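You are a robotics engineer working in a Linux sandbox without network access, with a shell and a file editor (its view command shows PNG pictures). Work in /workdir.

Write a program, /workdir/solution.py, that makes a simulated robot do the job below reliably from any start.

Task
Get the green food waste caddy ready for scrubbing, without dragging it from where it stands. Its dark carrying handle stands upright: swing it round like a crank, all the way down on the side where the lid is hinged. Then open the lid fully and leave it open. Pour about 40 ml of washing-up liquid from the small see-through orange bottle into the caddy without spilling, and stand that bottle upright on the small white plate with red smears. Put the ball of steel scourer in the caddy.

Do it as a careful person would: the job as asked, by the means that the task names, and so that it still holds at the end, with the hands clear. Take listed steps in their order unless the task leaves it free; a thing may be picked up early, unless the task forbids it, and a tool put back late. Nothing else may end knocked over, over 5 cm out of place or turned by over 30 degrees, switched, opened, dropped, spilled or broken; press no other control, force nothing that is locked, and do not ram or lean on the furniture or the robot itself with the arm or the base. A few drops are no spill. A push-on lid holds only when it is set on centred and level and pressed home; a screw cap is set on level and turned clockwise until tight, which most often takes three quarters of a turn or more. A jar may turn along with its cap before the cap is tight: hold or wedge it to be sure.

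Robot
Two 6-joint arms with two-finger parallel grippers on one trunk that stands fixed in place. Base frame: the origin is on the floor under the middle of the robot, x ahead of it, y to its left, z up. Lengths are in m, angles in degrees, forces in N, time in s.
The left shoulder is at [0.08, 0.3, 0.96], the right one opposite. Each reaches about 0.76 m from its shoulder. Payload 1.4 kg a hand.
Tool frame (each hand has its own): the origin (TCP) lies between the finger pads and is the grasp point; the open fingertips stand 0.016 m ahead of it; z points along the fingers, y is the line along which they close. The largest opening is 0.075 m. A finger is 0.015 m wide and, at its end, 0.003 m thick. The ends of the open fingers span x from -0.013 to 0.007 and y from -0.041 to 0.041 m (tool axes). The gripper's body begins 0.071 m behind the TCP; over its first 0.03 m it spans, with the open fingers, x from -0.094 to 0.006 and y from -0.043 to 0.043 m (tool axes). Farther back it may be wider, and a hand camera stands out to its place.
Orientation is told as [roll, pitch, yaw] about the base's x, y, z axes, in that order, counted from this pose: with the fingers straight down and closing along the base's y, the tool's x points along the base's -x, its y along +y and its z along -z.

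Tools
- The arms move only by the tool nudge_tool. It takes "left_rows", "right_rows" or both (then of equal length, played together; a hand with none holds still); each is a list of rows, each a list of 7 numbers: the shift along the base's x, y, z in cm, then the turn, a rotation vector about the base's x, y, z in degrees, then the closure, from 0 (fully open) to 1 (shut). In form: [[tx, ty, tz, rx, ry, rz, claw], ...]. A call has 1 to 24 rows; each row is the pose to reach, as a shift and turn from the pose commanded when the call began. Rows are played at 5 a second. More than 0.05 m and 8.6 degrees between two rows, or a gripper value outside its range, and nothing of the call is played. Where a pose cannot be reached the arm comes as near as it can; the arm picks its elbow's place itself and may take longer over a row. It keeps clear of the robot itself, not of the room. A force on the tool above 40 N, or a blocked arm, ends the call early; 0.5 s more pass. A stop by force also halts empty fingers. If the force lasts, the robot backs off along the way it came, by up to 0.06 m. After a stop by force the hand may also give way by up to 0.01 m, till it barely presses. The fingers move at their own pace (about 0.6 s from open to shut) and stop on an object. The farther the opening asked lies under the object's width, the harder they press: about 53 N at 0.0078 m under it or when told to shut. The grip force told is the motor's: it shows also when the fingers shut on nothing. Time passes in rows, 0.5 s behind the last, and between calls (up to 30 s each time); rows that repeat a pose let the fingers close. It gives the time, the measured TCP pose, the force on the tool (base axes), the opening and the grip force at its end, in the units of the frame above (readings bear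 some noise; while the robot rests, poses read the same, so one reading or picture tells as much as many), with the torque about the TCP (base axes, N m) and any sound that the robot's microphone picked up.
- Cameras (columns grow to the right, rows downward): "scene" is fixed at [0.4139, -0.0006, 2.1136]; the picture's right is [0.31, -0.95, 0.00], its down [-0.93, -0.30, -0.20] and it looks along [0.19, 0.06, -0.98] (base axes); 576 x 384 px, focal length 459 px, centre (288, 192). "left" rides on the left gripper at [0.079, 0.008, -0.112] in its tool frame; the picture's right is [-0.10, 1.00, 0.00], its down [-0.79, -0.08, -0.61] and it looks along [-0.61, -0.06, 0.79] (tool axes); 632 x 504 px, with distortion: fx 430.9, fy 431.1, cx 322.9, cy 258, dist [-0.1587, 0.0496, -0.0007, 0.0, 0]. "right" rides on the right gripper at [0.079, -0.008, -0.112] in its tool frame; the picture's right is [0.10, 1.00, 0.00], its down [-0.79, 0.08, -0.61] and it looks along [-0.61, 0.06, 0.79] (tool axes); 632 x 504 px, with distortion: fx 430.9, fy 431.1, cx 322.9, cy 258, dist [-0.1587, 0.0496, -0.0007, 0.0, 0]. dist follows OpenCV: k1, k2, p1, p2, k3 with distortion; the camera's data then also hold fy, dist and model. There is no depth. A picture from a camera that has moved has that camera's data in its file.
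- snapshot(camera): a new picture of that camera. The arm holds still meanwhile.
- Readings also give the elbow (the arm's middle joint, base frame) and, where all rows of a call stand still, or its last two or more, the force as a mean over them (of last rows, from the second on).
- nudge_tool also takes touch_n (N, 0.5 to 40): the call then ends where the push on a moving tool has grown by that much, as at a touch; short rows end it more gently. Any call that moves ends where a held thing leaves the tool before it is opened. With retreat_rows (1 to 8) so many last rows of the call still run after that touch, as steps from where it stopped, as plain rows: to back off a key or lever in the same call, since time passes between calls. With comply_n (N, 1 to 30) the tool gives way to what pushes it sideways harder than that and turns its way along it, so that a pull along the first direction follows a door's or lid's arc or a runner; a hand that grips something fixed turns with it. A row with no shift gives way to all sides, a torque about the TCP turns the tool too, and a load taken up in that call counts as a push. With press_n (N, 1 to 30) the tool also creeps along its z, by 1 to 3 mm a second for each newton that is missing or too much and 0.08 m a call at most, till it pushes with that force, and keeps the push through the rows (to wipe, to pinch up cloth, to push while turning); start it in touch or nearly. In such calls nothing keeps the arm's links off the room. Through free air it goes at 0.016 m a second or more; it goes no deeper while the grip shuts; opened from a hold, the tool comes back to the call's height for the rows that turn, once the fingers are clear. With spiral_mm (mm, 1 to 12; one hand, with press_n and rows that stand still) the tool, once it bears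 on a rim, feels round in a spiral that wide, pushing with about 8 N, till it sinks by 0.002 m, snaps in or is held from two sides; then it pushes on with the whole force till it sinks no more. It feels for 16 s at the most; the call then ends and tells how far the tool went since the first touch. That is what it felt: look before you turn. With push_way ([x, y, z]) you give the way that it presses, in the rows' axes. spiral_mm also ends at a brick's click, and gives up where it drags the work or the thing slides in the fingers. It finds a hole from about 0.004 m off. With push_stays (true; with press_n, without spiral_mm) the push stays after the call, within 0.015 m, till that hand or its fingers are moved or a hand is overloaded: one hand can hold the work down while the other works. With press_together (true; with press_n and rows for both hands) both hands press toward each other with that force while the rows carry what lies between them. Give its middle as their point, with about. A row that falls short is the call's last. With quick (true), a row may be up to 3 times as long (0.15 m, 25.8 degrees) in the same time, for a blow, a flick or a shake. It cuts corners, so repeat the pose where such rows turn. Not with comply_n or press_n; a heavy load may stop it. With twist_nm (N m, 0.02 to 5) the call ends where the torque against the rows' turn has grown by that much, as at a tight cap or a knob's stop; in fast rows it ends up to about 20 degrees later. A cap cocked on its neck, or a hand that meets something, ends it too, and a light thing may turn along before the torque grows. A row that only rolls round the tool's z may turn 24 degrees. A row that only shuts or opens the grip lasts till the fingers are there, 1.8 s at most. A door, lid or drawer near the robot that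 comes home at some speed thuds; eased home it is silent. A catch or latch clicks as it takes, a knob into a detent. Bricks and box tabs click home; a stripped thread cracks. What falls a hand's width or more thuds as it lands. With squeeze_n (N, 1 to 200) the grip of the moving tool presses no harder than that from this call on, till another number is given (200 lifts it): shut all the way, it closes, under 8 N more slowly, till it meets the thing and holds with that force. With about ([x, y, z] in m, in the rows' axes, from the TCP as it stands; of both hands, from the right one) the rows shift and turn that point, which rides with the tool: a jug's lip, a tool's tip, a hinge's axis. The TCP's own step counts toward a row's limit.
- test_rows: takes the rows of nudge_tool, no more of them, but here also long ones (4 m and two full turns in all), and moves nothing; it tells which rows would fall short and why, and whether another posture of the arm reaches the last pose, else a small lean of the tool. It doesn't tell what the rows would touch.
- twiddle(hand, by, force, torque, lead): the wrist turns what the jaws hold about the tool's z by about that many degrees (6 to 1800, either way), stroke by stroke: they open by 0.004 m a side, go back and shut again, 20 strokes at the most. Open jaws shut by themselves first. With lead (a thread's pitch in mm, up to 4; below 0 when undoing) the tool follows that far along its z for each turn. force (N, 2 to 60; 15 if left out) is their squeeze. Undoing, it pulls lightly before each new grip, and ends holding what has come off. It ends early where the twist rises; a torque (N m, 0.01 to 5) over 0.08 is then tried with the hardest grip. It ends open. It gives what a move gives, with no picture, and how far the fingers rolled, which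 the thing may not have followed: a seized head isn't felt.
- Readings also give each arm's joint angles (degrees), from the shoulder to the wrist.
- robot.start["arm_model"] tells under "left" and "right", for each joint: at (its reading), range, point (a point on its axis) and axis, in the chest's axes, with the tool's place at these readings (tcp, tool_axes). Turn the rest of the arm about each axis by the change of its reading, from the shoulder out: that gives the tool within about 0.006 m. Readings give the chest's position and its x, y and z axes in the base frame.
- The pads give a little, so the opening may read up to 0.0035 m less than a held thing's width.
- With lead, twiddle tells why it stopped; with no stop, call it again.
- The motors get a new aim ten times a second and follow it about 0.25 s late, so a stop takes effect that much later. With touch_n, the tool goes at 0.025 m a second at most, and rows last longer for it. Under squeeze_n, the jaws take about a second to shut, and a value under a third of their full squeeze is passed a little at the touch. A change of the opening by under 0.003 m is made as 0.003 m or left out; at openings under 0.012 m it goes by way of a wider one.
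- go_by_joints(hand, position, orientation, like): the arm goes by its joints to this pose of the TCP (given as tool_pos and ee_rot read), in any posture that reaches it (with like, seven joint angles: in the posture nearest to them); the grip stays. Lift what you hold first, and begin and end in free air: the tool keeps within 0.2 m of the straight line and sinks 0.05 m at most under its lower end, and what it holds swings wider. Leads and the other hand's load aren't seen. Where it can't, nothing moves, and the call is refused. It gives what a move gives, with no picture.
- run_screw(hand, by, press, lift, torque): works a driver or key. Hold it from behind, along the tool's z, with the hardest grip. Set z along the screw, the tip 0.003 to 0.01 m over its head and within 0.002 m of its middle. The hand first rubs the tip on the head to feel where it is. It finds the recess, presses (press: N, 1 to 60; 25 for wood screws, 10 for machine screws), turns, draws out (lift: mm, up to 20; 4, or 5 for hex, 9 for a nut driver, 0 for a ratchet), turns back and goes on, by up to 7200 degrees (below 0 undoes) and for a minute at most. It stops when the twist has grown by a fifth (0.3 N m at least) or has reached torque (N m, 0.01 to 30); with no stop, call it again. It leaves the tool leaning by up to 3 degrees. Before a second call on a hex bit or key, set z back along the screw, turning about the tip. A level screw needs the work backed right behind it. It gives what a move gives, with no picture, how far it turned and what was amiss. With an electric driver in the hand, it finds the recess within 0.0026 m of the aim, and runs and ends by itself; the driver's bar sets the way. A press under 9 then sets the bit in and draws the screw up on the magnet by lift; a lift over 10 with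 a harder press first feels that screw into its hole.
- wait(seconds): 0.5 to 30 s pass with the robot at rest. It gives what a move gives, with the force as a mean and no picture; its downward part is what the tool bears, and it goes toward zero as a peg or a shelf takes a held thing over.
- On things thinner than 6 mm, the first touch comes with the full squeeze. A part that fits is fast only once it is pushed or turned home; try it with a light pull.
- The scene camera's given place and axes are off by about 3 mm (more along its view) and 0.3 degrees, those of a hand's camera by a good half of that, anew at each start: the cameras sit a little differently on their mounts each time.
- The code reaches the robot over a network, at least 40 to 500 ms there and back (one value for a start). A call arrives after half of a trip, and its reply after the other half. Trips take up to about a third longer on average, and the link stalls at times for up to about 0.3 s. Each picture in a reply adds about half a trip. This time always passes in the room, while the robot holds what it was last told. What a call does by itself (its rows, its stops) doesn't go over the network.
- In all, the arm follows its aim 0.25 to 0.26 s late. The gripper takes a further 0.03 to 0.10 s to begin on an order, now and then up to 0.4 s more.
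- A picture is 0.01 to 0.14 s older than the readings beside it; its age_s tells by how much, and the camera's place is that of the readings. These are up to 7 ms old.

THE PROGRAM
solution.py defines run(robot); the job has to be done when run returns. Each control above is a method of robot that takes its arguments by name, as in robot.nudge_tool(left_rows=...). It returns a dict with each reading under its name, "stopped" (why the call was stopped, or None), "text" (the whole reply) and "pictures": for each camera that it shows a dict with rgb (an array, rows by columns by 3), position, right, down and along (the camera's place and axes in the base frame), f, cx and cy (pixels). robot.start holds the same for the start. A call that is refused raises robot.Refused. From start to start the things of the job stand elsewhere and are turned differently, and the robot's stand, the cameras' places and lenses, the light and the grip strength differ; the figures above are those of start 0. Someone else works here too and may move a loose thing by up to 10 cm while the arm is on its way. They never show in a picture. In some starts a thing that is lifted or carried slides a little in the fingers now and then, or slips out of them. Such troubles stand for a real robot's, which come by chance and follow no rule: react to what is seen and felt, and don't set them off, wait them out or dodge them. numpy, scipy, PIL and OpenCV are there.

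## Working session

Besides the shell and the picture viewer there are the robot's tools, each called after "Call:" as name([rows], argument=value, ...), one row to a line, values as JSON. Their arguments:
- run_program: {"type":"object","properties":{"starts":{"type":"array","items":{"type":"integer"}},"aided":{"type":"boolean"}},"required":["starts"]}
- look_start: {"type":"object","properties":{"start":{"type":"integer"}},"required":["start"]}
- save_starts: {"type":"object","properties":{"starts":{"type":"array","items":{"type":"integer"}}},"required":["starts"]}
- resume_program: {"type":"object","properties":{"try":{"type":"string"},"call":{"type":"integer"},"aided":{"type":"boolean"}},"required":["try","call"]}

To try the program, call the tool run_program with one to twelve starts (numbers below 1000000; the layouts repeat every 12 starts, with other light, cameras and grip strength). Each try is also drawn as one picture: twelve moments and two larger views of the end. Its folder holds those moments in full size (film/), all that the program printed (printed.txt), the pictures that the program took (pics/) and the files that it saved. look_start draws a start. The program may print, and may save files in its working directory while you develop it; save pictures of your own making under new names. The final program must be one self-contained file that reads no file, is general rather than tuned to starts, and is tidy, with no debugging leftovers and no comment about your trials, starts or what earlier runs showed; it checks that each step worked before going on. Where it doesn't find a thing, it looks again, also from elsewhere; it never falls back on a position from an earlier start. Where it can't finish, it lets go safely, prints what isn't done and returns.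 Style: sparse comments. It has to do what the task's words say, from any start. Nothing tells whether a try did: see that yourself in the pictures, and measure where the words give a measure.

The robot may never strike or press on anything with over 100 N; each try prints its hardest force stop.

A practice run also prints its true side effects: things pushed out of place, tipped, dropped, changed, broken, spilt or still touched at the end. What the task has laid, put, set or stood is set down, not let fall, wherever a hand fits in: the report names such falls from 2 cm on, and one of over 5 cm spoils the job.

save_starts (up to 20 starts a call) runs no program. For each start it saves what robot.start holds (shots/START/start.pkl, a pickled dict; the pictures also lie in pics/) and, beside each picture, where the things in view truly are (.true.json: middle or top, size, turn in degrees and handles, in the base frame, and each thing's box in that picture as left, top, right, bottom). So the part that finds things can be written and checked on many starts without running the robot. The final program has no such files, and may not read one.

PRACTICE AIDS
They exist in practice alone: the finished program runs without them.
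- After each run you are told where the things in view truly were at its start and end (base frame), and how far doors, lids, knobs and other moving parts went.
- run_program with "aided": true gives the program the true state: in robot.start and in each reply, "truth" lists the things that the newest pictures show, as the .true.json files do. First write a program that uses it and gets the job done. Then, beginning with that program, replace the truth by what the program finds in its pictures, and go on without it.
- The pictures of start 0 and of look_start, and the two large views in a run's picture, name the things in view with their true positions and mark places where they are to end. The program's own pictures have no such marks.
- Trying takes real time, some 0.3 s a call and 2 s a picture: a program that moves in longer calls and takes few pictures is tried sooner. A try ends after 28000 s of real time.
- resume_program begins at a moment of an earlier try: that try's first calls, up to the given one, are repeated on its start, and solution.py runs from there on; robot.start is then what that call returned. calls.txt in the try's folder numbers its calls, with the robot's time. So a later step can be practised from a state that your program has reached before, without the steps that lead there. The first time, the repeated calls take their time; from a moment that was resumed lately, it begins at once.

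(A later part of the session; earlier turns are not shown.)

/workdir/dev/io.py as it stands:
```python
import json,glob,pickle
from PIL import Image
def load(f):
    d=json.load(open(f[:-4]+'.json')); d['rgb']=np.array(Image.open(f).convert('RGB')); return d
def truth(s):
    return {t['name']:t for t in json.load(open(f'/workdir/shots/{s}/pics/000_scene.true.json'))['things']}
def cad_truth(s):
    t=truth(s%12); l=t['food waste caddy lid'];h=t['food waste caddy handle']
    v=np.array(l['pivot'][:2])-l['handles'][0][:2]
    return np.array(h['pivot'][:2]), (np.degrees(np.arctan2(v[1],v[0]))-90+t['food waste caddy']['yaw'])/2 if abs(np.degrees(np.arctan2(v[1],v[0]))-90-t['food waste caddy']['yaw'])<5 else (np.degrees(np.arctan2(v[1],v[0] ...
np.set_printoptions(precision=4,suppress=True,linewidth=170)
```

```bash
cd /workdir && cat src/e_rig.py src/f_eye.py src/g_job.py
```

```text
# ---------------------------------------------------------------- motion

ARM_DOUBT = np.diag(np.square([0.5, 0.6, 0.8, 2.6, 1.5, 2.3, 0.005, 0.005, 0.002]))
POSE_DOUBT = np.diag(np.square([0.004, 0.004, 0.004, 0.9, 0.9, 0.9]))


class Rig:
    """Moves the hands to true poses.

    A hand lies off its reading by the `bias` of its joints, learnt from pictures, and by a `local` rest that holds for
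    the place where it is; `slack` is how it trails its command.
    """

    def __init__(self, robot):
        self.robot, self.now = robot, robot.start
        self.world = World()
        self.cmd = {hand: self.read(hand) for hand in SIDE}
        self.claw = {hand: 0.0 for hand in SIDE}
        self.bias = {hand: np.zeros(9) for hand in SIDE}
        self.doubt = {hand: ARM_DOUBT for hand in SIDE}
        self.local = {hand: np.zeros(6) for hand in SIDE}
        self.slack = {hand: np.zeros(6) for hand in SIDE}
        self.mount = {}
        self.parked, self.sighted = set(), set()

    def read(self, hand):
        R = Rot.from_euler("xyz", self.now[hand + "_ee_rot"], degrees=True).as_matrix() @ np.diag([-1.0, 1, -1])
        return np.array(self.now[hand + "_tool_pos"], float), R

    def error(self, hand, p, R):
        return levers(hand, p, R) @ self.bias[hand] + self.local[hand]

    def true_pose(self, hand, p, R):
        error = self.error(hand, p, R)
        return p + error[:3], spin(error[3:]) @ R

    def pose(self, hand):
        return self.true_pose(hand, *self.read(hand))

    def gap(self, hand):
        return float(self.now[hand + "_finger_gap"])

    def picture(self, camera):
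        pic = self.robot.snapshot(camera=camera)["pictures"][camera]
        if camera == "scene":
            return View(pic)
        if camera not in self.mount:
            self.mount[camera] = mount_of(hand_view(pic, camera, self.gap(camera), 0, lambda *pose: pose), self.gap(camera))
        return hand_view(pic, camera, self.gap(camera), self.mount[camera], lambda *pose: self.true_pose(camera, *pose))

    def pose_doubt(self, hand):
        L = levers(hand, *self.read(hand))
        return L @ self.doubt[hand] @ L.T + POSE_DOUBT

    def correct(self, hand, view, fit):
        """Takes a fit of something whose place is known as a measure of where the hand truly is."""
        (p, R), (p0, R0) = view.tool, view.read
        turn = spin(-fit.x[3:6])
        error = np.r_[p - turn @ fit.x[:3] - p0, rotvec(turn @ R @ R0.T)]
        L = levers(hand, p0, R0)
        if hand not in self.sighted:
            gain = self.doubt[hand] @ L.T @ np.linalg.inv(L @ self.doubt[hand] @ L.T + POSE_DOUBT + fit.doubt[:6, :6])
            self.bias[hand] = self.bias[hand] + gain @ (error - L @ self.bias[hand])
            self.doubt[hand] = 0.95 * (self.doubt[hand] - gain @ L @ self.doubt[hand]) + 0.05 * ARM_DOUBT
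            self.sighted.add(hand)
        self.local[hand] = error - L @ self.bias[hand]

    def command_for(self, hand, p, R):
        """The command for a true pose; if that is out of reach, the hand leans about its fingertips."""
        error = self.error(hand, p, R)
        off = self.slack[hand] - self.error(hand, p - error[:3], spin(-error[3:]) @ R)
        p, R = p + off[:3], spin(off[3:]) @ R
        if reach(hand, p, R)[0] > 0.7:
            return p, R
        tries = np.random.default_rng(0).normal(size=(3000, 6)) * np.linspace(0.1, 6, 3000)[:, None]
        Rs = spin(tries[:, 3:]) @ R
        ps = p + 0.016 * (R[:, 2] - Rs[..., 2]) + tries[:, :3] * 0.0006
        size = np.linalg.norm(tries * [2, 2, 2, 1, 1, 1], axis=1)
        k = np.argmin(size + 30 * np.maximum(0.7 - reach(hand, ps, Rs)[0], 0))
        return ps[k], Rs[k]

    def play(self, rows, **options):
        """Plays commanded poses; False if the robot stopped early."""
        for first in range(0, len(next(iter(rows.values()))), 24):
            args = {}
            for hand, poses in rows.items():
                p0, R0 = self.cmd[hand]
                part = poses[first:first + 24]
                args[hand + "_rows"] = [[*map(float, 100 * (p - p0)), *map(float, rotvec(R @ R0.T)), self.claw[hand]] for p, R in part]
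                self.cmd[hand] = part[-1]
            self.now = self.robot.nudge_tool(**args, **options)
            if self.now["stopped"] or "out of reach" in self.now["text"]:
                for hand in rows:
                    self.cmd[hand], self.slack[hand] = self.read(hand), np.zeros(6)
                return False
        return True

    def follow(self, paths, step=0.02, turn=6.0, **options):
        """Takes the hands through true poses, in rows of at most `step` m and `turn` degrees."""
        goals = {hand: [self.cmd[hand]] + [self.command_for(hand, p, R) for p, R in poses] for hand, poses in paths.items()}
        legs = {hand: np.array([np.r_[b[0] - a[0], rotvec(b[1] @ a[1].T)] for a, b in zip(g, g[1:])]) for hand, g in goals.items()}
        effort = np.max([np.maximum(np.linalg.norm(d[:, :3], axis=1) / step, np.linalg.norm(d[:, 3:], axis=1) / turn) for d in legs.values()], 0)
        done = np.r_[0, np.cumsum(effort + 1e-6)]
        at = np.interp(np.linspace(0, done[-1], int(done[-1]) + 2)[1:], done, np.arange(len(done)))
        leg = np.minimum(at.astype(int), len(effort) - 1)
        self.parked -= set(paths)
        return self.play({hand: [(goals[hand][k][0] + f * legs[hand][k, :3], spin(f * legs[hand][k, 3:]) @ goals[hand][k][1])
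                                 for k, f in zip(leg, at - leg)] for hand in paths}, **options)

    def move(self, paths, **options):
        if not self.follow(paths, **options):
            raise Failed("a move was stopped: %s" % (self.now["stopped"] or "out of reach"))

    def settle(self, goals, point=(0, 0, 0.016), within=0.001, tries=3):
        """Takes up the slack till a point of each hand is where it should be."""
        for _ in range(tries):
            late = {}
            for hand, (p, R) in goals.items():
                q, S = self.pose(hand)
                miss, twist = p - q + (R - S) @ point, rotvec(R @ S.T)
                twist = twist * 0.7 * (np.linalg.norm(twist) > 2)
                if np.linalg.norm(miss) > within or twist.any():
                    self.slack[hand] += np.r_[np.clip(miss, -0.012, 0.012), np.clip(twist, -3, 3)]
                    self.slack[hand] = np.clip(self.slack[hand], -np.repeat([0.03, 6], 3), np.repeat([0.03, 6], 3))
                    late[hand] = [(p, R)]
            if not late:
                return
            self.move(late, step=0.01)

    def goto(self, hand, pose, step=0.015, **options):
        self.move({hand: [pose]}, step=step)
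        self.settle({hand: pose}, **options)

    def grip(self, hand, gap, force=None):
        self.claw[hand] = float(1 - gap / OPEN)
        self.play({hand: [self.cmd[hand]] * 3}, **({"squeeze_n": force} if force else {}))

    def mind_arms(self):
        for hand in SIDE:
            p, R = self.pose(hand)
            _, elbow, wrist, joint, _ = reach(hand, p, R)
            self.world.arms[hand] = np.array([[*(p - 0.015 * R[:, 2]), 0.045], [*(p + R @ [-0.044, 0, -0.08]), 0.085], [*(p + R @ LENS), 0.025],
                                              [*joint, 0.08], [*wrist, 0.06], [*(wrist + elbow) / 2, 0.07]])

    def travel(self, hand, goal, balls=None, hold=None):
        self.mind_arms()
        if balls is None:
            balls = hold.balls(hand) if hold else hand_balls(hand, OPEN * (1 - self.claw[hand]))
        p, R = self.pose(hand)
        if self.world.lack(hand, p[None, None], R[None, None], balls, want=0.02)[0, 0] > 1:
            self.move({hand: escape_plan(self.world, hand, p, R, balls).poses()}, step=0.012)
        start = self.pose(hand)
        path = route(self.world, hand, start, goal, balls, hold)
        carried = self.slack[hand] - self.local[hand]
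        self.local[hand], self.slack[hand] = np.zeros(6), np.zeros(6)
        self.sighted.discard(hand)
        fade = np.linspace(1, 0, len(path))[:, None] ** 2 * carried
        self.move({hand: [(p + off[:3], spin(off[3:]) @ R) for (p, R), off in zip(path, fade)]}, step=0.022 if hold else 0.035, turn=5.0 if hold else 7.0)

    def rest_pose(self, hand):
        return np.array([0.24, 0.3 * SIDE[hand], 1.13]), aim([-25 * SIDE[hand], 47, 0])

    def park(self, *hands):
        for hand in hands:
            if hand not in self.parked:
                self.travel(hand, self.rest_pose(hand))
                self.parked.add(hand)
        self.mind_arms()

    def rise(self):
        """Up from beside the counter's edge to the rest poses."""
        paths = {}
        for hand in SIDE:
            x, y, z = self.read(hand)[0]
            paths[hand] = [(np.array([min(x, 0.29), y, max(z, 1.0)]), aim([0, 85, 0])), self.rest_pose(hand)]
        self.move(paths, step=0.03, turn=7.0)
        self.parked = set(SIDE)
        self.mind_arms()


# ---------------------------------------------------------------- keeping track of things

FINDERS = {"bottle": find_bottle, "plate": find_plate, "scourer": find_scourer, "canister": find_canister}
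STATES = [(0, 0), (22, 0), (-22, 0), (-HANDLE_DOWN, 0), (HANDLE_DOWN, 0), (HANDLE_DOWN, 72), (HANDLE_DOWN, 90), (HANDLE_DOWN, LID_OPEN)]


class Watcher(Rig):
    def sight(self, hand, shape, pose, own=(), spread=(), view=None):
        """Lays a shape onto a picture of the hand's camera and corrects the hand's pose by it; None if it isn't there."""
        view = view or self.picture(hand)
        fresh = hand not in self.sighted
        doubt = block_diag(self.pose_doubt(hand) if fresh else POSE_DOUBT, np.diag(np.square(spread) + 1e-14))
        fit = None
        for sigmas in ((COARSE, (48, 36) + COARSE, FINE) if fresh else (FINE, COARSE)):
            fit = best(filter(None, [fit, Fit(view, shape, pose, doubt, sigmas, own, view.tool[0])]))
            if fit.support > 0.62:
                break
        if fit.support > 0.42 and fit.hits.sum() > 20 and fit.surprise < 7:
            self.correct(hand, view, fit)
            return fit

    def sight_caddy(self, hand, handle=1.0, lid=0.0, needed=True):
        """`handle` and `lid` are how far each may be off its supposed angle."""
        world = self.world
        fit = self.sight(hand, caddy_shape, (world.origin, world.axes), (world.handle, world.lid), (handle, lid))
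        if needed and not fit:
            raise Failed("the caddy is not where it was")
        return fit

    def sight_bottle(self, hand):
        fit = self.sight(hand, bottle_shape, (self.world.things["bottle"], np.eye(3)), [0.07], [0.02])
        if not fit:
            raise Failed("the bottle is not where it was")

    def lookouts(self, target):
        """Pictures of a place from both hands, first from where they rest, then from nearer."""
        for hand in SIDE:
            self.park(hand)
            yield self.picture(hand)
        for hand in SIDE:
            self.travel(hand, view_plan(self.world, hand, target, 0.3).poses()[0])
            view = self.picture(hand)
            self.park(hand)
            yield view

    def locate_caddy(self, scene):
        world = self.world

        def state(p, R):
            return best(Fit(scene, caddy_shape, (p, R), [0.005, 0.005, 0, 0, 0, 2, 6, 6], DISTANT, own, p) for own in STATES)

        fit = None if world.origin is None else state(world.origin, world.axes)
        if not fit or fit.support < 0.6:
            ways = find_caddy(scene, world.handle, world.lid)
            for view in () if ways else self.lookouts(np.array([0.58, 0.03, TOP + 0.1])):
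                ways = find_caddy(view, world.handle, world.lid)
                if ways:
                    break
            if not ways:
                raise Failed("the caddy is not to be seen")
            margin = ways[0].evidence - ways[1].evidence
            if world.origin is None:
                world.origin, world.axes = ways[0].p, ways[0].R
            for view in self.lookouts(ways[0].p + 0.15 * UP) if margin < 7 else ():
                a, b = (Fit(view, lambda: caddy_shape(world.handle, world.lid), (way.p, way.R), [0.012] * 3 + [3] * 3, (36,) + COARSE, pivot=view.tool[0]) for way in ways)
                margin += (a.evidence - b.evidence) / 2 * (max(a.support, b.support) > 0.5)
                if abs(margin) > 7:
                    break
            way = ways[int(margin < 0)]
            fit = best(filter(None, [fit, state(way.p, way.R)]))
        if world.origin is None or np.linalg.norm(fit.p - world.origin) > 0.002 or np.linalg.norm(rotvec(fit.R @ world.axes.T)) > 1:
            world.origin, world.axes = fit.p, fit.R
        elif angle(fit.R[:, 1], world.axes[:, 1]) > 90:
            world.axes = fit.R
        world.handle, world.lid = np.clip(fit.own, [-HANDLE_DOWN, 0], [HANDLE_DOWN, LID_OPEN]) * (np.abs(fit.own) > 12)

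    def survey(self, *needed):
        """With the hands at rest, finds the caddy and the loose things; what is needed is looked for from the hands too."""
        self.park(*SIDE)
        world, scene = self.world, self.picture("scene")
        for name, find in FINDERS.items():
            at = find(scene)
            if at is not None:
                world.things[name] = at
            elif name in needed:
                world.things.pop(name, None)
        if "bottle" in world.things and world.clutter is None:
            world.clutter = world.things["bottle"]
        self.locate_caddy(scene)
        world.back = max(world.origin[0] + 0.15, -1 if world.clutter is None else world.clutter[0] + 0.1)
        for name in needed:
            for view in self.lookouts(world.origin + [0, 0.22 if name == "scourer" else -0.25, 0]) if name not in world.things else ():
                at = FINDERS[name](view)
                if at is not None:
                    world.things[name] = at
                    break
            if name not in world.things:
                raise Failed("the %s is not to be seen" % name)

    def gauge(self, hand, hold):
        """From the hand's camera: how the bottle sits in the hand, how much is in it, and the true vertical in its axes."""
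        view = self.picture(hand)
        p, R = view.tool
        up = UP @ R @ hold.axes
        slopes = np.degrees(np.arctan(up[:2] / up[2]))
        fit = best(Fit(view, bottle_shape, (p + R @ hold.foot, R @ hold.axes), [0.005] * 3 + [4, 4, 4, 0.02, 4, 4], COARSE, [level, *slopes], p)
                   for level in (0.055, 0.08))
        if fit.support < 0.4:
            return None
        up = upward(*fit.own[1:])
        return Hold((fit.p - p) @ R, R.T @ fit.R), volume(fit.own[0], up), up


# ---------------------------------------------------------------- the job

class Job(Watcher):
    def swing_handle(self):
        world = self.world
        plan = cheapest(fork_plan(world, hand, 96) for hand in SIDE)
        hand, poses = plan.hand, plan.poses()
        self.grip(hand, FORK)
        self.travel(hand, poses[0])
        self.sight_caddy(hand)
        self.goto(hand, poses[1], within=0.002)
        self.sight_caddy(hand)
        self.goto(hand, poses[2], within=0.002)
        for k in (4, 6, 8):
            self.move({hand: poses[k - 1:k + 1]}, step=0.012, turn=5)
            world.handle = min(plan.turns[k] + (9 if k > 4 else -9), HANDLE_DOWN)
            if k < 8:
                self.sight_caddy(hand, handle=10, needed=False)
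            self.settle({hand: poses[k]}, within=0.003, tries=1)
        self.move({hand: poses[9:]}, step=0.015)

    def hook_lid(self, plan):
        world, hand, poses = self.world, plan.hand, plan.poses()
        self.grip(hand, OPEN)
        self.travel(hand, poses[0])
        self.sight_caddy(hand)
        for pose in (poses[1], (0.35 * poses[1][0] + 0.65 * poses[2][0], poses[2][1]), poses[2]):
            self.goto(hand, pose, step=0.008, point=plan.tip)
            self.sight_caddy(hand)
        self.goto(hand, poses[2], point=plan.tip)
        for first, last in ((3, 3), (4, 4), (5, 7), (8, 9), (10, 11)):
            self.move({hand: poses[first:last + 1]}, step=0.008, turn=4)
            self.settle({hand: poses[last]}, point=plan.tip, within=0.0015, tries=2)
            world.lid = plan.lid[last]
            fit = self.sight_caddy(hand, lid=6, needed=False)
            if fit and fit.own[1] < 2:
                world.lid = 0.0
                self.move({hand: poses[1::-1]}, step=0.01)
                raise Failed("the finger lost the lid")
        world.lid = LID_OPEN
        self.move({hand: poses[12:]}, step=0.015)

    def pinch_lid(self, plans):
        world = self.world

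        def at(k, press=0.0):
            return {plan.hand: (plan.p[k] + press * plan.inward, plan.R[k]) for plan in plans}

        def move(steps, press=0.0, **options):
            self.move({hand: [at(k, press)[hand] for k in steps] for hand in SIDE}, **options)

        for hand, pose in at(0).items():
            self.grip(hand, 0)
            self.travel(hand, pose)
            self.sight_caddy(hand)
        for k, press in ((1, 0), (2, -0.004)):
            move([k], press, step=0.01)
            self.settle(at(k, press))
            for hand in SIDE:
                self.sight_caddy(hand)
        move([2], -0.002)
        self.settle(at(2, -0.002))
        move([2], 0.005, step=0.003)
        move([3], 0.005, step=0.005)
        world.lid = plans[0].lid[3]
        for hand in SIDE:
            self.sight_caddy(hand, lid=8, needed=False)
        move(range(4, 10), 0.005, step=0.008, turn=4)
        world.lid = LID_OPEN
        move([10, 11], step=0.008)

    def open_lid(self):
        world = self.world
        hook = cheapest(hook_plan(world, hand) for hand in SIDE)
        if hook.lack > 0.65:
            pinch = [pinch_plan(world, hand, SIDE[hand] * np.sign(world.axes[1, 0])) for hand in SIDE]
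            if max(plan.lack for plan in pinch) < hook.lack:
                return self.pinch_lid(pinch)
        self.hook_lid(hook)

    def take_bottle(self, plan):
        world, hand, poses = self.world, plan.hand, plan.poses()
        self.grip(hand, OPEN)
        self.travel(hand, poses[0])
        for pose in poses[1:4]:
            self.sight_bottle(hand)
            self.goto(hand, pose, step=0.01)
        self.grip(hand, 0, 35)
        at = world.things.pop("bottle")
        self.goto(hand, poses[4], step=0.008, within=0.004, tries=1)
        return plan.hold

    def pour(self, hand, hold):
        world = self.world
        hold, full, _ = self.gauge(hand, hold)
        first = brim_tilt(full) - 28
        plan = pour_plan(world, hand, hold, first, brim_tilt(full - 40) + 2)

        def tilted(*tilts):
            p, R = pour_poses(world, hold, plan.x[None], np.array(tilts, float), brim_tilt(full - 40) + 2)
            return list(zip(p[0], R[0]))

        self.travel(hand, tilted(first)[0], hold=hold)
        self.settle({hand: tilted(first)[0]}, within=0.004, tries=2)
        self.now = self.robot.wait(seconds=1)
        _, ml, up = self.gauge(hand, hold)
        lean = angle(up, UP) - first
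        tilt = brim_tilt(full - 25) - lean
        for k in range(4):
            self.move({hand: tilted(*np.linspace(first, tilt - 6, 5))}, turn=3)
            self.move({hand: tilted(tilt)}, turn=1)
            self.now = self.robot.wait(seconds=6)
            self.gauge(hand, hold)
            self.move({hand: tilted(*np.linspace(tilt, first, 5))}, turn=3)
            self.now = self.robot.wait(seconds=3)
            got = self.gauge(hand, hold)
            print("round", k, tilt + lean, full, ml, got and got[1:])
            tilt += 1.5
        return hold

    def stand_bottle(self, hand, hold, at):
        world = self.world
        plan = stand_plan(world, hand, hold, at)
        poses = plan.poses()
        self.travel(hand, poses[0], hold=hold)
        self.settle({hand: poses[0]}, within=0.002)
        print(self.gauge(hand, hold)[1:])
        p, R = poses[1]
        self.goto(hand, (p + 0.012 * UP, R), step=0.01, within=0.002)
        self.follow({hand: [(p - 0.012 * UP, R)]}, step=0.003, touch_n=5)
        print(self.now["stopped"], self.pose(hand)[0] - p)
        self.grip(hand, OPEN)
        off = self.pose(hand)[0] - p
        world.things["bottle"] = at
        self.move({hand: [(q + off, S) for q, S in poses[2:]]}, step=0.01)

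    def drop_scourer(self):
        world = self.world
        plan = cheapest(pick_plan(world, hand, world.things["scourer"] + 0.012 * UP) for hand in SIDE)
        hand, poses, planned = plan.hand, plan.poses(), world.things["scourer"]
        self.grip(hand, OPEN)
        self.travel(hand, poses[0])
        for p, R in poses[1:3]:
            at = find_scourer(self.picture(hand), world.things["scourer"], 0.04)
            if at is None:
                raise Failed("the scourer is not where it was")
            world.things["scourer"] = at
            self.goto(hand, (p + at - planned, R), within=0.002, tries=2)
        self.grip(hand, 0, 15)
        del world.things["scourer"]
        self.move({hand: [(poses[3][0] + at - planned, R)]})
        poses = drop_plan(world, hand).poses()
        self.travel(hand, poses[0], scourer_balls(hand, 0.055))
        self.sight_caddy(hand, needed=False)
        self.move({hand: poses[1:2]}, step=0.01)
        self.goto(hand, poses[2], step=0.01, within=0.003)
        self.grip(hand, OPEN)
        self.move({hand: poses[1::-1]}, step=0.012)
```

```bash
cd /workdir && cat dev/dbg.py dev/r1.py dev/all.py dev/feas.py dev/mont.py; ls runs; head -60 runs/015_start11/calls.txt | cut -c1-200
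```

```text
from PIL import Image
import time
np.set_printoptions(suppress=True, precision=1, linewidth=220)
MM = np.array([1e3, 1e3, 1e3, 1, 1, 1])
_n = [0]
def save_fit(view, fit, tag):
    im = (255 * (np.clip(view.img, 0, 255) / 255) ** .7).astype(np.uint8)
    if fit is not None and hasattr(fit, "px"):
        for a, k in zip(fit.px, fit.hits): cv2.circle(im, tuple(int(q) for q in np.round(a)), 1, (255, 0, 0) if k > .3 else (0, 0, 255), -1)
    _n[0] += 1
    Image.fromarray(im[::-1, ::-1] if view.covers else im).save("fit%03d_%s.jpg" % (_n[0], tag), quality=88)
_best = best
_last = [None, None]
def best(fits):
    f = _best(fits); _last[0] = f; return f
_pic = Rig.picture
def picture(self, camera):
    _last[1] = _pic(self, camera); return _last[1]
Rig.picture = picture
_sight = Watcher.sight
def sight(self, hand, shape, *a, **k):
    r = _sight(self, hand, shape, *a, **k); f = _last[0]; save_fit(_last[1], f, hand[0] + shape.__name__[:3])
    print("#%d t%.0f %s %s %s sup %.2f n %d surp %.1f x %s own %s sd %s" % (_n[0], self.now["time_s"], hand[0], shape.__name__[:3], "ok" if r else "NO", f.support, len(f.hits), f.surprise, f.x[:6] * MM, f.own * (1e3 if len(f.own) == 1 else 1), 1e3 * np.sqrt(np.diag(f.doubt))[:3]))
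    return r
Watcher.sight = sight
_gauge = Watcher.gauge
def gauge(self, hand, hold):
    r = _gauge(self, hand, hold); f = _last[0]; save_fit(_last[1], f, hand[0] + "gau")
    print("#%d t%.0f gauge sup %.2f x %s lev %.1f slopes %s ml %.1f tilt %.1f (thought %.1f) gap %.1f" % (_n[0], self.now["time_s"], f.support, f.x[:6] * MM, 1e3 * f.own[0], f.own[1:], volume(f.own[0], upward(*f.own[1:])), angle(upward(*f.own[1:]), UP), angle(f.R[:, 2], UP), 1e3 * self.gap(hand)))
    return r
Watcher.gauge = gauge
_survey = Watcher.survey
def survey(self, *a):
    try: _survey(self, *a)
    finally:
        w = self.world; f = _last[0]; save_fit(_last[1], f, "scene")
        print("#%d t%.0f survey sup %.2f cad %s yaw %.1f own %s" % (_n[0], self.now["time_s"], f.support, 1e3 * w.origin[:2], rotvec(w.axes)[2], f.own), {k[:3]: (1e3 * v[:2]).round().astype(int).tolist() for k, v in w.things.items()})
Watcher.survey = survey
_cheap = cheapest
def cheapest(plans):
    p = _cheap(plans); return p
_init = Plan.__init__
def init(self, world, hand, way, *a, **k):
    _init(self, world, hand, way, *a, **k); self.name = way.__qualname__.split(".")[0]
    PLANS.append("%s %s %.2f" % (self.name[:-5], hand[0], self.lack))
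PLANS = []
Plan.__init__ = init
_travel = Rig.travel
def travel(self, hand, *a, **k):
    if PLANS: print("plans:", "; ".join(PLANS)); PLANS.clear()
    _travel(self, hand, *a, **k)
Rig.travel = travel
_play = Rig.play
def play(self, rows, **o):
    r = _play(self, rows, **o)
    if not r: print("STOP t%.0f" % self.now["time_s"], self.now["stopped"], [l for l in self.now["text"].split("\n") if "reach" in l])
    if self.now.get("heard"): print("heard t%.0f" % self.now["time_s"], self.now["heard"])
    return r
Rig.play = play


def run(robot):
    j = Job(robot); w = j.world
    j.rise(); j.survey()
    for h in SIDE: j.sight_caddy(h, needed=False)
    j.swing_handle(); j.survey()
    j.open_lid(); j.survey()
    plan = grip_plan(w, "right")
    hold = j.take_bottle(plan)
    hold = j.pour("right", hold)
    j.stand_bottle("right", hold, w.things["plate"] + 0.007 * UP); j.survey()
    j.drop_scourer(); j.survey()
import sys,time,glob
exec(''.join(open(f).read() for f in sorted(glob.glob('/workdir/src/*.py'))))
exec(open('/workdir/dev/io.py').read())
def thing(s,n): return np.array(truth(s%12)[{'bottle':'washing-up liquid bottle','plate':'side plate','scourer':'steel scourer'}[n]]['centre'])
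def pics(run,cam): return sorted(glob.glob(f'/workdir/runs/{run}/pics/*{cam}.png'))
def overlay(v,fit,sc=1,rot=True,crop=None):
    im=cv2.resize(255*(np.clip(v.img,0,255)/255)**.7,None,fx=sc,fy=sc,interpolation=cv2.INTER_CUBIC).clip(0,255).astype(np.uint8)
    if fit is not None and hasattr(fit,'px'):
        for a,k in zip(fit.px,fit.hits): cv2.circle(im,tuple(int(q) for q in np.round((a+.5)*sc-.5)),1 if sc<2 else 2,(255,0,0) if k>.3 else (0,0,255),-1)
    if crop is not None:
        x,y,r=(int(q*sc) for q in crop); im=np.pad(im,((r,r),(r,r),(0,0)))[max(y,0):max(y,0)+2*r,max(x,0):max(x,0)+2*r]
    return im[::-1,::-1] if rot else im
def mont(ims,cols,name='m.png'):
    h=max(i.shape[0] for i in ims);w=max(i.shape[1] for i in ims); W=np.zeros((h*((len(ims)+cols-1)//cols),w*cols,3),np.uint8)
    for k,i in enumerate(ims): W[h*(k//cols):h*(k//cols)+i.shape[0],w*(k%cols):w*(k%cols)+i.shape[1]]=i
    Image.fromarray(W).save('/workdir/'+name)
import sys,time
exec(''.join(open(f'/workdir/src/{f}.py').read() for f in ('a_kin','c_world','d_ways')))
np.set_printoptions(precision=3,suppress=True,linewidth=200)
L=[(.691,.137,-39,.638,-.152,.454,-.181,.516,.335),(.527,.021,163,.65,-.192,.467,-.234,.511,.192),(.678,.025,119,.657,-.205,.459,-.243,.524,.172),(.544,.055,105,.659,-.207,.456,-.239,.569,.271),(.597,0,-118,.643,-.289,.448,-.252,.501,.257),(.516,.024,177,.588,-.332,.43,-.3,.395,.235),(.634,-.008,-54,.814,-.249,.597,-.284,.584,.192),(.629,.09,72,.603,-.241,.418,-.187,.544,.264),(.56,.049,29,.737,-.237,.539,-.237,.486,.272),(.507,-.014,155,.661,-.263,.489,-.278,.539,.193),(.505,.094,163,.599,-.195,.43,-.2,.48,.323),(.512,.016,-6,.587,-.231,.419,-.277,.492,.201)]
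def mk(l):
    w=World(); w.origin=np.array([l[0],l[1],TOP]); w.axes=spin([0,0,l[2]])
    b,pl,s=(np.array([l[i],l[i+1],TOP]) for i in (3,5,7))
    w.things={'bottle':b,'plate':pl,'scourer':s,'canister':b+[.12,.06,0]}
    w.back=max(l[0]+.15,l[3]+.1)
    for h in SIDE: w.arms[h]=np.array([[.19,.3*SIDE[h],1.17,.09],[.16,.3*SIDE[h],1.28,.09]])
    return w,b,pl,s
if __name__=='__main__':
  what=sys.argv[1]
  for i,l in enumerate(L):
    w,b,pl,s=mk(l); t=time.time(); print('--',i,l[:3])
    def show(n,p): print('  ',n,p.hand,'lack %.2f cost %.2f'%(p.lack,p.cost),p.x,'%.1fs'%(time.time()-t))
    if 'f' in what:
        for h in SIDE: show('fork',fork_plan(w,h,96))
        show('fork55',cheapest(fork_plan(w,h,55) for h in SIDE))
    w.handle=94.
    if 'h' in what:
        show('hook',cheapest(hook_plan(w,h) for h in SIDE))
        for h in SIDE: show('pinch',pinch_plan(w,h,SIDE[h]*np.sign(w.axes[1,0])))
    w.lid=108.
    if 'b' in what:
        for h in SIDE: show('grip',grip_plan(w,h))
        show('neck',grip_plan(w,'right',True)); del w.things['bottle']
        R=aim([0,20,0]); hold=Hold(np.array([0,0,-.066])@R,R.T)
        for h in SIDE: show('pour',pour_plan(w,h,hold,55,85)); show('stand',stand_plan(w,h,hold,pl+[0,0,.008]))
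    if 's' in what:
        show('pick',pick_plan(w,'left',s+[0,0,.012])); del w.things['scourer']; show('drop',drop_plan(w,'left'))
import sys,glob
from PIL import Image, ImageDraw
# usage: mont.py cols scale files...
cols=int(sys.argv[1]); sc=float(sys.argv[2]); fs=sys.argv[3:]
ims=[]
for f in fs:
    im=Image.open(f).convert('RGB')
    if ('left' in f or 'right' in f) and 'pics' in f: im=im.rotate(180)
    im=im.resize((int(im.width*sc),int(im.height*sc)),Image.BICUBIC)
    ImageDraw.Draw(im).text((3,3),'/'.join(f.split('/')[-3::2]),fill=(255,255,0)); ims.append(im)
w=max(i.width for i in ims);h=max(i.height for i in ims)
W=Image.new('RGB',(w*cols,h*((len(ims)+cols-1)//cols)))
for k,i in enumerate(ims): W.paste(i,(w*(k%cols),h*(k//cols)))
W.save('/workdir/m.png')
003_start0
004_start11
005_start11
006_start11
007_start11
008_start11
009_start11
010_start11
011_start11
012_start11
013_start11
014_start36
014_start37
014_start38
014_start39
014_start40
014_start41
014_start42
014_start43
014_start44
014_start45
014_start46
014_start47
015_start11
1 2.4 s nudge_tool
2 2.4 s snapshot
3 4.4 s snapshot
4 4.7 s snapshot
5 7.5 s nudge_tool
6 10.0 s nudge_tool
7 10.1 s snapshot
8 11.4 s nudge_tool
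9 12.2 s nudge_tool
10 12.3 s snapshot
11 13.6 s nudge_tool
12 15.3 s nudge_tool
13 15.4 s snapshot
14 16.4 s nudge_tool
15 18.1 s nudge_tool
16 18.2 s snapshot
17 19.1 s nudge_tool
18 20.9 s nudge_tool
19 21.6 s nudge_tool
20 23.2 s nudge_tool
21 26.5 s nudge_tool
22 26.5 s snapshot
23 31.7 s nudge_tool
24 34.7 s nudge_tool
25 34.7 s snapshot
26 36.7 s nudge_tool
27 37.4 s nudge_tool
28 38.2 s nudge_tool
29 39.0 s nudge_tool
30 39.0 s snapshot
31 40.5 s nudge_tool
32 41.3 s nudge_tool
33 42.1 s nudge_tool
34 42.8 s nudge_tool
35 42.9 s snapshot
36 44.1 s nudge_tool
37 44.9 s nudge_tool
38 45.6 s nudge_tool
39 45.7 s snapshot
40 46.6 s nudge_tool
41 48.0 s nudge_tool
42 48.7 s nudge_tool
43 49.5 s nudge_tool
44 49.7 s snapshot
45 50.8 s nudge_tool
46 51.6 s nudge_tool
47 52.4 s nudge_tool
48 52.4 s snapshot
49 55.1 s nudge_tool
50 56.1 s nudge_tool
51 56.1 s snapshot
52 58.4 s nudge_tool
53 59.2 s nudge_tool
54 60.0 s nudge_tool
55 60.0 s snapshot
56 62.5 s nudge_tool
57 63.4 s nudge_tool
58 63.4 s snapshot
59 65.8 s nudge_tool
60 68.9 s nudge_tool
```

Call:
resume_program(try="015_start11", call=18)

```text
start 11: the program ran to its end; ended at 21 s after 3 calls; force stops 0; side effects: none; picture: runs/016_start11/film.png
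truly, at the start (base frame, m): food waste caddy handle middle [0.513, 0.016, 1.105], turned to 0.0 degrees (shut -94.0, open 94.0); food waste caddy lid middle [0.512, 0.015, 1.065], turned to -0.0 degrees (shut 0.0, open 108.0); washing-up liquid bottle middle [0.587, -0.231, 0.969], turned -161.0 degrees; food waste caddy middle [0.512, 0.016, 0.979], turned -6.0 degrees; side plate middle [0.419, -0.277, 0.91], turned 176.0 degrees; steel scourer middle [0.492, 0.201, 0.912], turned 137.0 degrees
truly, at the end (base frame, m): food waste caddy handle middle [0.52, 0.09, 1.025], turned to -94.0 degrees (shut -94.0, open 94.0); food waste caddy lid middle [0.512, 0.015, 1.065], turned to -0.0 degrees (shut 0.0, open 108.0); washing-up liquid bottle middle [0.587, -0.231, 0.969], turned -161.0 degrees; food waste caddy middle [0.512, 0.016, 0.979], turned -6.0 degrees; side plate middle [0.419, -0.277, 0.91], turned 176.0 degrees; steel scourer middle [0.492, 0.201, 0.912], turned 137.0 degrees; scouring powder canister middle [0.717, -0.195, 1.013], turned -18.0 degrees; powder lid middle [0.717, -0.195, 1.124], turned -18.0 degrees
truly, parts that move: food waste caddy handle turns from -94 (shut) to 94 (open) degrees: 0 at the start, -94 to 0 on the way, -94 at the end; food waste caddy lid turns from 0 (shut) to 108 (open) degrees: -0 at the start, -0 to -0 on the way, -0 at the end; soap pump slides from 0 (shut) to 9 (open) mm: -0 at the start, -0 to -0 on the way, -0 at the end
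[0.4335, 0.1131, 1.0238] [-80.7, -2.7, 91.7]
```

Call:
resume_program(try="015_start11", call=20)

```text
start 11: the program ran to its end; ended at 24 s after 3 calls; force stops 0; side effects: none; picture: runs/017_start11/film.png
truly, at the start (base frame, m): food waste caddy handle middle [0.513, 0.016, 1.105], turned to 0.0 degrees (shut -94.0, open 94.0); food waste caddy lid middle [0.512, 0.015, 1.065], turned to -0.0 degrees (shut 0.0, open 108.0); washing-up liquid bottle middle [0.587, -0.231, 0.969], turned -161.0 degrees; food waste caddy middle [0.512, 0.016, 0.979], turned -6.0 degrees; side plate middle [0.419, -0.277, 0.91], turned 176.0 degrees; steel scourer middle [0.492, 0.201, 0.912], turned 137.0 degrees
truly, at the end (base frame, m): food waste caddy handle middle [0.511, 0.098, 1.025], turned to -94.0 degrees (shut -94.0, open 94.0); food waste caddy lid middle [0.513, 0.022, 1.065], turned to -0.0 degrees (shut 0.0, open 108.0); washing-up liquid bottle middle [0.587, -0.231, 0.969], turned -161.0 degrees; food waste caddy middle [0.513, 0.023, 0.979], turned 2.0 degrees; side plate middle [0.419, -0.277, 0.91], turned 176.0 degrees; steel scourer middle [0.492, 0.201, 0.912], turned 137.0 degrees
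truly, parts that move: food waste caddy handle turns from -94 (shut) to 94 (open) degrees: 0 at the start, -94 to 0 on the way, -94 at the end; food waste caddy lid turns from 0 (shut) to 108 (open) degrees: -0 at the start, -0 to -0 on the way, -0 at the end
[0.3725, 0.1132, 1.0171] [-80.6, -1.3, 92.1]
```

Call:
resume_program(try="015_start11", call=19)

```text
start 11: the program ran to its end; ended at 22 s after 3 calls; force stops 0; side effects: none; picture: runs/018_start11/film.png
truly, at the start (base frame, m): food waste caddy handle middle [0.513, 0.016, 1.105], turned to 0.0 degrees (shut -94.0, open 94.0); food waste caddy lid middle [0.512, 0.015, 1.065], turned to -0.0 degrees (shut 0.0, open 108.0); washing-up liquid bottle middle [0.587, -0.231, 0.969], turned -161.0 degrees; food waste caddy middle [0.512, 0.016, 0.979], turned -6.0 degrees; side plate middle [0.419, -0.277, 0.91], turned 176.0 degrees; steel scourer middle [0.492, 0.201, 0.912], turned 137.0 degrees
truly, at the end (base frame, m): food waste caddy handle middle [0.52, 0.09, 1.025], turned to -94.0 degrees (shut -94.0, open 94.0); food waste caddy lid middle [0.512, 0.015, 1.065], turned to -0.0 degrees (shut 0.0, open 108.0); washing-up liquid bottle middle [0.587, -0.231, 0.969], turned -161.0 degrees; food waste caddy middle [0.512, 0.016, 0.979], turned -6.0 degrees; side plate middle [0.419, -0.277, 0.91], turned 176.0 degrees; steel scourer middle [0.492, 0.201, 0.912], turned 137.0 degrees; scouring powder canister middle [0.717, -0.195, 1.013], turned -18.0 degrees; powder lid middle [0.717, -0.195, 1.124], turned -18.0 degrees; coffee pot middle [0.79, 0.34, 1.0], turned -120.0 degrees
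truly, parts that move: food waste caddy handle turns from -94 (shut) to 94 (open) degrees: 0 at the start, -94 to 0 on the way, -94 at the end; food waste caddy lid turns from 0 (shut) to 108 (open) degrees: -0 at the start, -0 to -0 on the way, -0 at the end
[0.4346, 0.1135, 1.0204] [-80.7, -2.6, 91.7]
```

```bash
cd /workdir && head -12 runs/015_start11/printed.txt | cut -c1-260; python3 dev/mont.py 3 0.8 runs/016_start11/pics/*.png runs/017_start11/pics/*.png; ls runs/016_start11/pics
```

```text
#1 t2 survey sup 0.78 cad [521.8  15.7] yaw -5.6 own [ 0.3 -2.1] {'bot': [598, -231], 'pla': [431, -277], 'sco': [506, 192], 'can': [727, -195]}
#2 t2 l cad ok sup 0.75 n 137 surp 1.2 x [-5.9 -2.  -5.5 -0.8  2.6  1.8] own [0.1 0. ] sd [2.8 3.6 3.7]
#3 t2 r cad ok sup 0.83 n 138 surp 1.2 x [-6.4  2.6 -4.2 -1.2  0.9  1.4] own [-0.  0.] sd [3.1 3.6 4. ]
plans: fork l 0.00; fork r 0.00
#4 t10 r cad ok sup 0.88 n 199 surp 1.1 x [-1.5 -0.2  4.3  1.3  0.2 -0.4] own [0.1 0. ] sd [1.4 0.8 1.1]
#5 t12 r cad ok sup 0.86 n 227 surp 0.5 x [ 0.1 -1.5 -0.  -0.1  0.1 -0.1] own [0.3 0. ] sd [1.1 0.7 0.8]
#6 t15 r cad ok sup 0.77 n 292 surp 0.9 x [-1.8  2.5  0.5  0.1 -0.1 -0. ] own [27.8  0. ] sd [0.9 0.7 0.3]
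#7 t18 r cad ok sup 0.85 n 211 surp 0.9 x [-3.  -0.4 -1.4 -0.1  0.2  0.1] own [75.5  0. ] sd [1.1 0.7 0.3]
#8 t26 survey sup 0.82 cad [522.4  22.1] yaw 0.9 own [94.   0.4] {'bot': [598, -231], 'pla': [431, -277], 'sco': [505, 194], 'can': [726, -195]}
plans: hook l 0.89; hook l 0.00; hook r 0.07; hook r 0.00
#9 t35 r cad ok sup 0.77 n 59 surp 0.5 x [-1.2  2.  -0.7 -0.2  0.   0.3] own [94.  0.] sd [4.5 2.2 1.8]
#10 t39 r cad ok sup 0.47 n 119 surp 0.3 x [-0.4 -0.4  0.6  0.  -0.2  0.1] own [94.  0.] sd [3.6 0.7 1.2]
023_right.json
023_right.png
024_left.json
024_left.png
025_scene.json
025_scene.png
```

View /workdir/m.png

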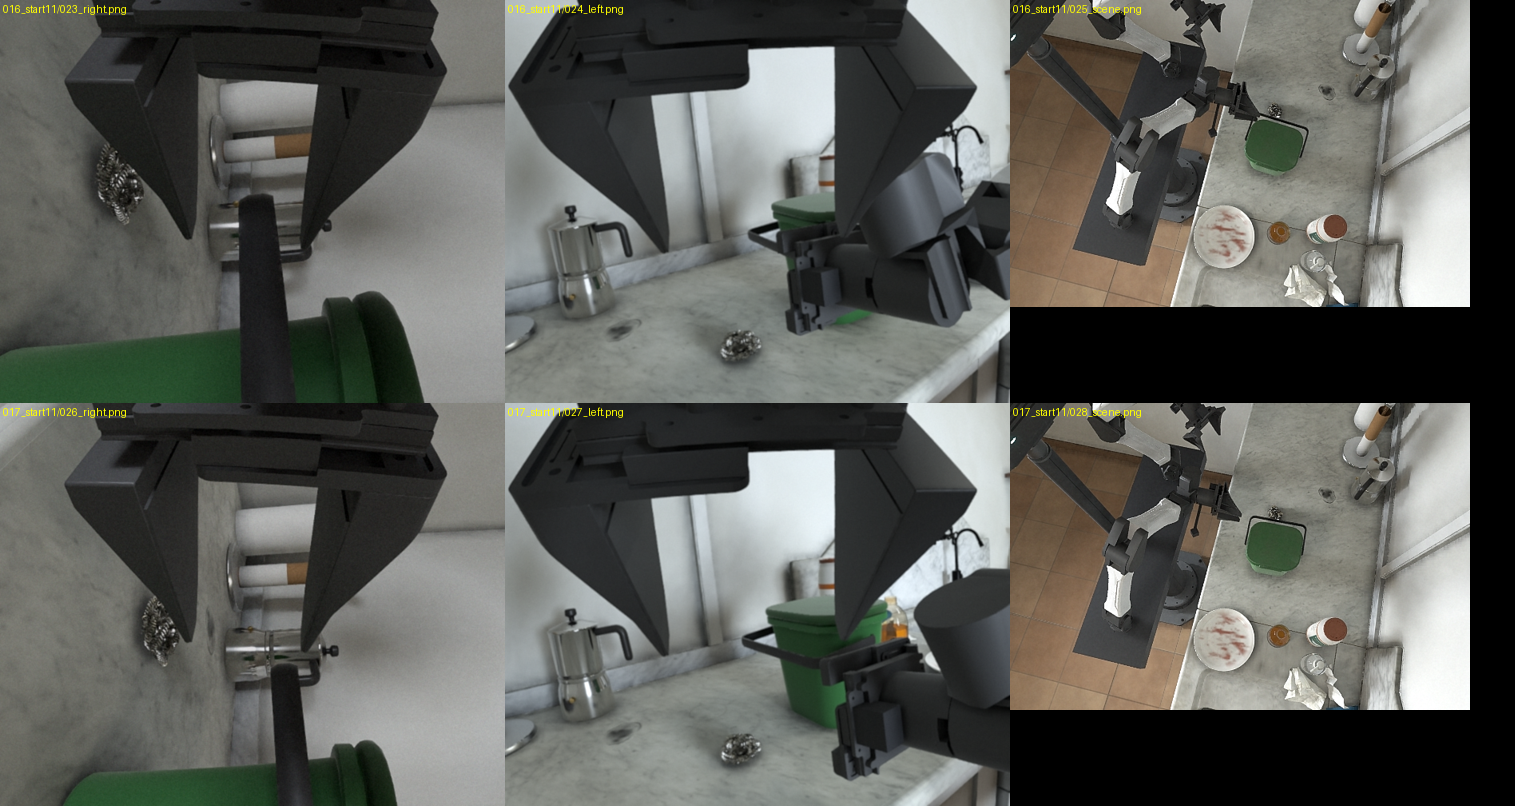

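```bash
cd /workdir && cat > solution.py <<'EOF'
def run(robot):
    print(robot.start["right_tool_pos"], robot.start["right_ee_rot"], robot.start["right_joint angles"])
    for k in range(6):
        r = robot.nudge_tool(right_rows=[[-1.1, 0, 0, 0, 0, 0, 1 - 0.046 / 0.075]])
        print(r["right_tool_pos"], r["right_ee_rot"], r["right_contact_force"], r["right_finger_gap"], r["right_joint angles"])
        robot.snapshot(camera="right")
    robot.snapshot(camera="scene")
EOF
ls runs/015_start11 runs/017_start11 runs/017_start11/film; cat runs/017_start11/calls.txt | tail -8
```

```text
runs/015_start11:
calls.txt
film
film.png
fit001_scene.jpg
fit002_lcad.jpg
fit003_rcad.jpg
fit004_rcad.jpg
fit005_rcad.jpg
fit006_rcad.jpg
fit007_rcad.jpg
fit008_scene.jpg
fit009_rcad.jpg
fit010_rcad.jpg
fit011_rcad.jpg
fit012_rcad.jpg
fit013_rcad.jpg
fit014_rcad.jpg
fit015_rcad.jpg
fit016_rcad.jpg
fit017_rcad.jpg
fit018_scene.jpg
fit019_rbot.jpg
fit020_rbot.jpg
fit021_rbot.jpg
fit022_rgau.jpg
fit023_rgau.jpg
fit024_rgau.jpg
fit025_rgau.jpg
fit026_rgau.jpg
fit027_rgau.jpg
fit028_rgau.jpg
fit029_rgau.jpg
fit030_rgau.jpg
fit031_rgau.jpg
fit032_rgau.jpg
fit033_scene.jpg
fit034_lcad.jpg
fit035_scene.jpg
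pics
printed.txt
solution.py

runs/017_start11:
calls.txt
film
film.png
pics
printed.txt
solution.py

runs/017_start11/film:
00_19s.png
01_19s.png
02_19s.png
03_23s.png
04_23s.png
05_23s.png
06_23s.png
07_23s.png
08_23s.png
09_24s.png
10_24s.png
11_24s.png
16 18.2 s snapshot
17 19.1 s nudge_tool
18 20.9 s nudge_tool
19 21.6 s nudge_tool
20 23.2 s nudge_tool
21 23.2 s snapshot
22 23.4 s snapshot
23 23.4 s snapshot
```

Call:
resume_program(try="015_start11", call=19)

```text
start 11: the program ran to its end; ended at 27 s after 13 calls; force stops 0; side effects: none; picture: runs/019_start11/film.png
truly, at the start (base frame, m): food waste caddy handle middle [0.513, 0.016, 1.105], turned to 0.0 degrees (shut -94.0, open 94.0); food waste caddy lid middle [0.512, 0.015, 1.065], turned to -0.0 degrees (shut 0.0, open 108.0); washing-up liquid bottle middle [0.587, -0.231, 0.969], turned -161.0 degrees; food waste caddy middle [0.512, 0.016, 0.979], turned -6.0 degrees; side plate middle [0.419, -0.277, 0.91], turned 176.0 degrees; steel scourer middle [0.492, 0.201, 0.912], turned 137.0 degrees
truly, at the end (base frame, m): food waste caddy handle middle [0.507, 0.101, 1.025], turned to -94.0 degrees (shut -94.0, open 94.0); food waste caddy lid middle [0.512, 0.025, 1.065], turned to -0.0 degrees (shut 0.0, open 108.0); washing-up liquid bottle middle [0.587, -0.231, 0.969], turned -161.0 degrees; food waste caddy middle [0.512, 0.026, 0.979], turned 4.0 degrees; side plate middle [0.419, -0.277, 0.91], turned 176.0 degrees; steel scourer middle [0.492, 0.201, 0.912], turned 137.0 degrees
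truly, parts that move: food waste caddy handle turns from -94 (shut) to 94 (open) degrees: 0 at the start, -94 to 0 on the way, -94 at the end; food waste caddy lid turns from 0 (shut) to 108 (open) degrees: -0 at the start, -0 to -0 on the way, -0 at the end
[0.4346, 0.1135, 1.0204] [-80.7, -2.6, 91.7] [65.1, 40.4, 0.0, 83.5, -13.9, 151.6, -69.7]
[0.4258, 0.1152, 1.0141] [-80.3, -1.7, 92.1] [-0.4, -3.2, 1.1] 0.0459 [66.1, 40.3, 0.0, 84.7, -13.9, 152.2, -69.5]
[0.4184, 0.114, 1.0139] [-80.6, -1.4, 91.5] [1.4, -1.5, 2.0] 0.0462 [66.9, 39.9, 0.0, 85.6, -14.0, 153.5, -69.1]
[0.4072, 0.1153, 1.0153] [-80.9, -1.9, 91.5] [1.9, 5.1, 0.4] 0.0462 [68.2, 39.1, 0.0, 86.6, -13.8, 154.8, -68.1]
[0.3939, 0.1167, 1.0143] [-80.8, -1.9, 91.7] [2.1, 6.0, -1.8] 0.0459 [69.7, 38.3, 0.0, 87.8, -13.1, 156.0, -66.9]
[0.3823, 0.1179, 1.0072] [-80.2, -1.2, 92.2] [1.5, 3.4, -0.7] 0.0459 [71.0, 38.1, 0.0, 89.1, -11.9, 156.6, -65.4]
[0.3708, 0.119, 1.0083] [-80.3, -1.4, 92.2] [2.9, 4.3, -2.6] 0.0459 [72.3, 37.4, 0.0, 89.6, -10.5, 157.7, -63.9]
```

```bash
cd /workdir && python3 dev/mont.py 3 0.8 runs/015_start11/fit022_rgau.jpg runs/015_start11/fit023_rgau.jpg runs/015_start11/fit031_rgau.jpg runs/015_start11/fit032_rgau.jpg runs/015_start11/fit034_lcad.jpg runs/015_start11/fit035_scene.jpg; sed -n 22,60p runs/015_start11/printed.txt | cut -c1-220
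```

```text
#19 t74 r bot ok sup 0.80 n 142 surp 0.6 x [-3.1 -0.  -1.  -0.2  0.  -0.1] own [72.7] sd [1.2 1.5 1.1]
#20 t78 r bot ok sup 0.77 n 170 surp 0.8 x [-0.3 -2.9 -0.3 -0.1 -0.1 -0.2] own [72.8] sd [0.7 0.9 0.5]
#21 t82 r bot ok sup 0.72 n 185 surp 0.4 x [ 0.1  0.8  0.1 -0.2  0.2  0. ] own [73.1] sd [0.4 0.5 0.2]
#22 t90 gauge sup 0.67 x [-0.3 -0.5  1.7  0.2  1.3 -0.3] lev 73.3 slopes [-3.5 -2.7] ml 235.9 tilt 4.4 (thought 3.5) gap 66.3
plans: pour r 0.00; pour r 0.00
#23 t101 gauge sup 0.59 x [-0.5  0.1 -0.5  0.7  0.6 -0.8] lev 74.0 slopes [-12.  -45.7] ml 236.6 tilt 46.3 (thought 47.3) gap 66.3
#24 t112 gauge sup 0.28 x [-0.7  3.3  0.9 -0.3  0.1 -0.6] lev 46.3 slopes [-46.9 -78.4] ml 159.5 tilt 78.7 (thought 80.3) gap 66.3
#25 t119 gauge sup 0.60 x [-0.6  0.3 -0.7  0.8  0.3 -0.6] lev 72.2 slopes [-11.1 -47.5] ml 230.9 tilt 47.9 (thought 48.8) gap 66.3
round 0 79.42647455821816 235.87001436228186 236.6392811120191 (230.89308802699327, array([-0.1, -0.7,  0.7]))
#26 t130 gauge sup 0.25 x [-0.7  3.4  0.8 -0.5  0.1 -0.7] lev 42.5 slopes [-51.2 -79.2] ml 155.4 tilt 79.5 (thought 81.9) gap 66.3
#27 t137 gauge sup 0.61 x [-0.5  0.3 -0.7  0.8  0.3 -0.6] lev 70.9 slopes [-11.2 -47.8] ml 226.8 tilt 48.2 (thought 49.0) gap 66.3
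round 1 80.92647455821816 235.87001436228186 236.6392811120191 (226.84191712410484, array([-0.1, -0.7,  0.7]))
#28 t148 gauge sup 0.23 x [-1.   2.8  1.3 -0.3 -0.  -1.3] lev 53.9 slopes [-57.  -82.7] ml 170.9 tilt 82.8 (thought 83.4) gap 66.3
#29 t155 gauge sup 0.63 x [-0.6  0.1 -0.6  0.7  0.5 -0.8] lev 68.7 slopes [-10.8 -47.5] ml 219.8 tilt 47.9 (thought 48.7) gap 66.3
round 2 82.42647455821816 235.87001436228186 236.6392811120191 (219.79743932841393, array([-0.1, -0.7,  0.7]))
#30 t167 gauge sup 0.23 x [-1.   2.9  1.4 -0.1  0.2 -1.1] lev 79.9 slopes [-64.5 -85.1] ml 188.7 tilt 85.2 (thought 85.0) gap 66.3
#31 t174 gauge sup 0.64 x [-0.7  0.3 -0.8  0.6  0.3 -0.6] lev 65.4 slopes [-10.9 -48.1] ml 209.4 tilt 48.5 (thought 49.3) gap 66.3
round 3 83.92647455821816 235.87001436228186 236.6392811120191 (209.380143460285, array([-0.1, -0.7,  0.7]))
plans: stand r 0.00
#32 t183 gauge sup 0.80 x [-0.3  0.9  0.1  0.   0.3  0.1] lev 64.4 slopes [-3.7  0.9] ml 206.7 tilt 3.8 (thought 2.2) gap 66.3
(206.72753138135374, array([-0.1,  0. ,  1. ]))
STOP t188 stopped in row 8 (right hand): the force on the tool changed by as much as was asked; the commanded pose now lies on the row's line, as far along as the tool got []
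stopped in row 8 (right hand): the force on the tool changed by as much as was asked; the commanded pose now lies on the row's line, as far along as the tool got [0. 0. 0.]
#33 t193 survey sup 0.77 cad [522.4  22.1] yaw 0.9 own [ 94.7 106.8] {'pla': [431, -277], 'sco': [505, 194], 'can': [726, -195], 'bot': [534, 25]}
plans: pick l 0.00; pick r 1.80
plans: drop l 0.00
#34 t216 l cad ok sup 0.89 n 172 surp 1.3 x [-4.  -0.8  3.5 -1.3 -0.6  0.9] own [ 94.  106.8] sd [1.9 1.  0.8]
heard t221 thud
plans: escape l 0.33
#35 t227 survey sup 0.77 cad [522.4  22.1] yaw 0.9 own [ 94.7 106.8] {'pla': [431, -277], 'can': [727, -195], 'bot': [435, -273]}
```

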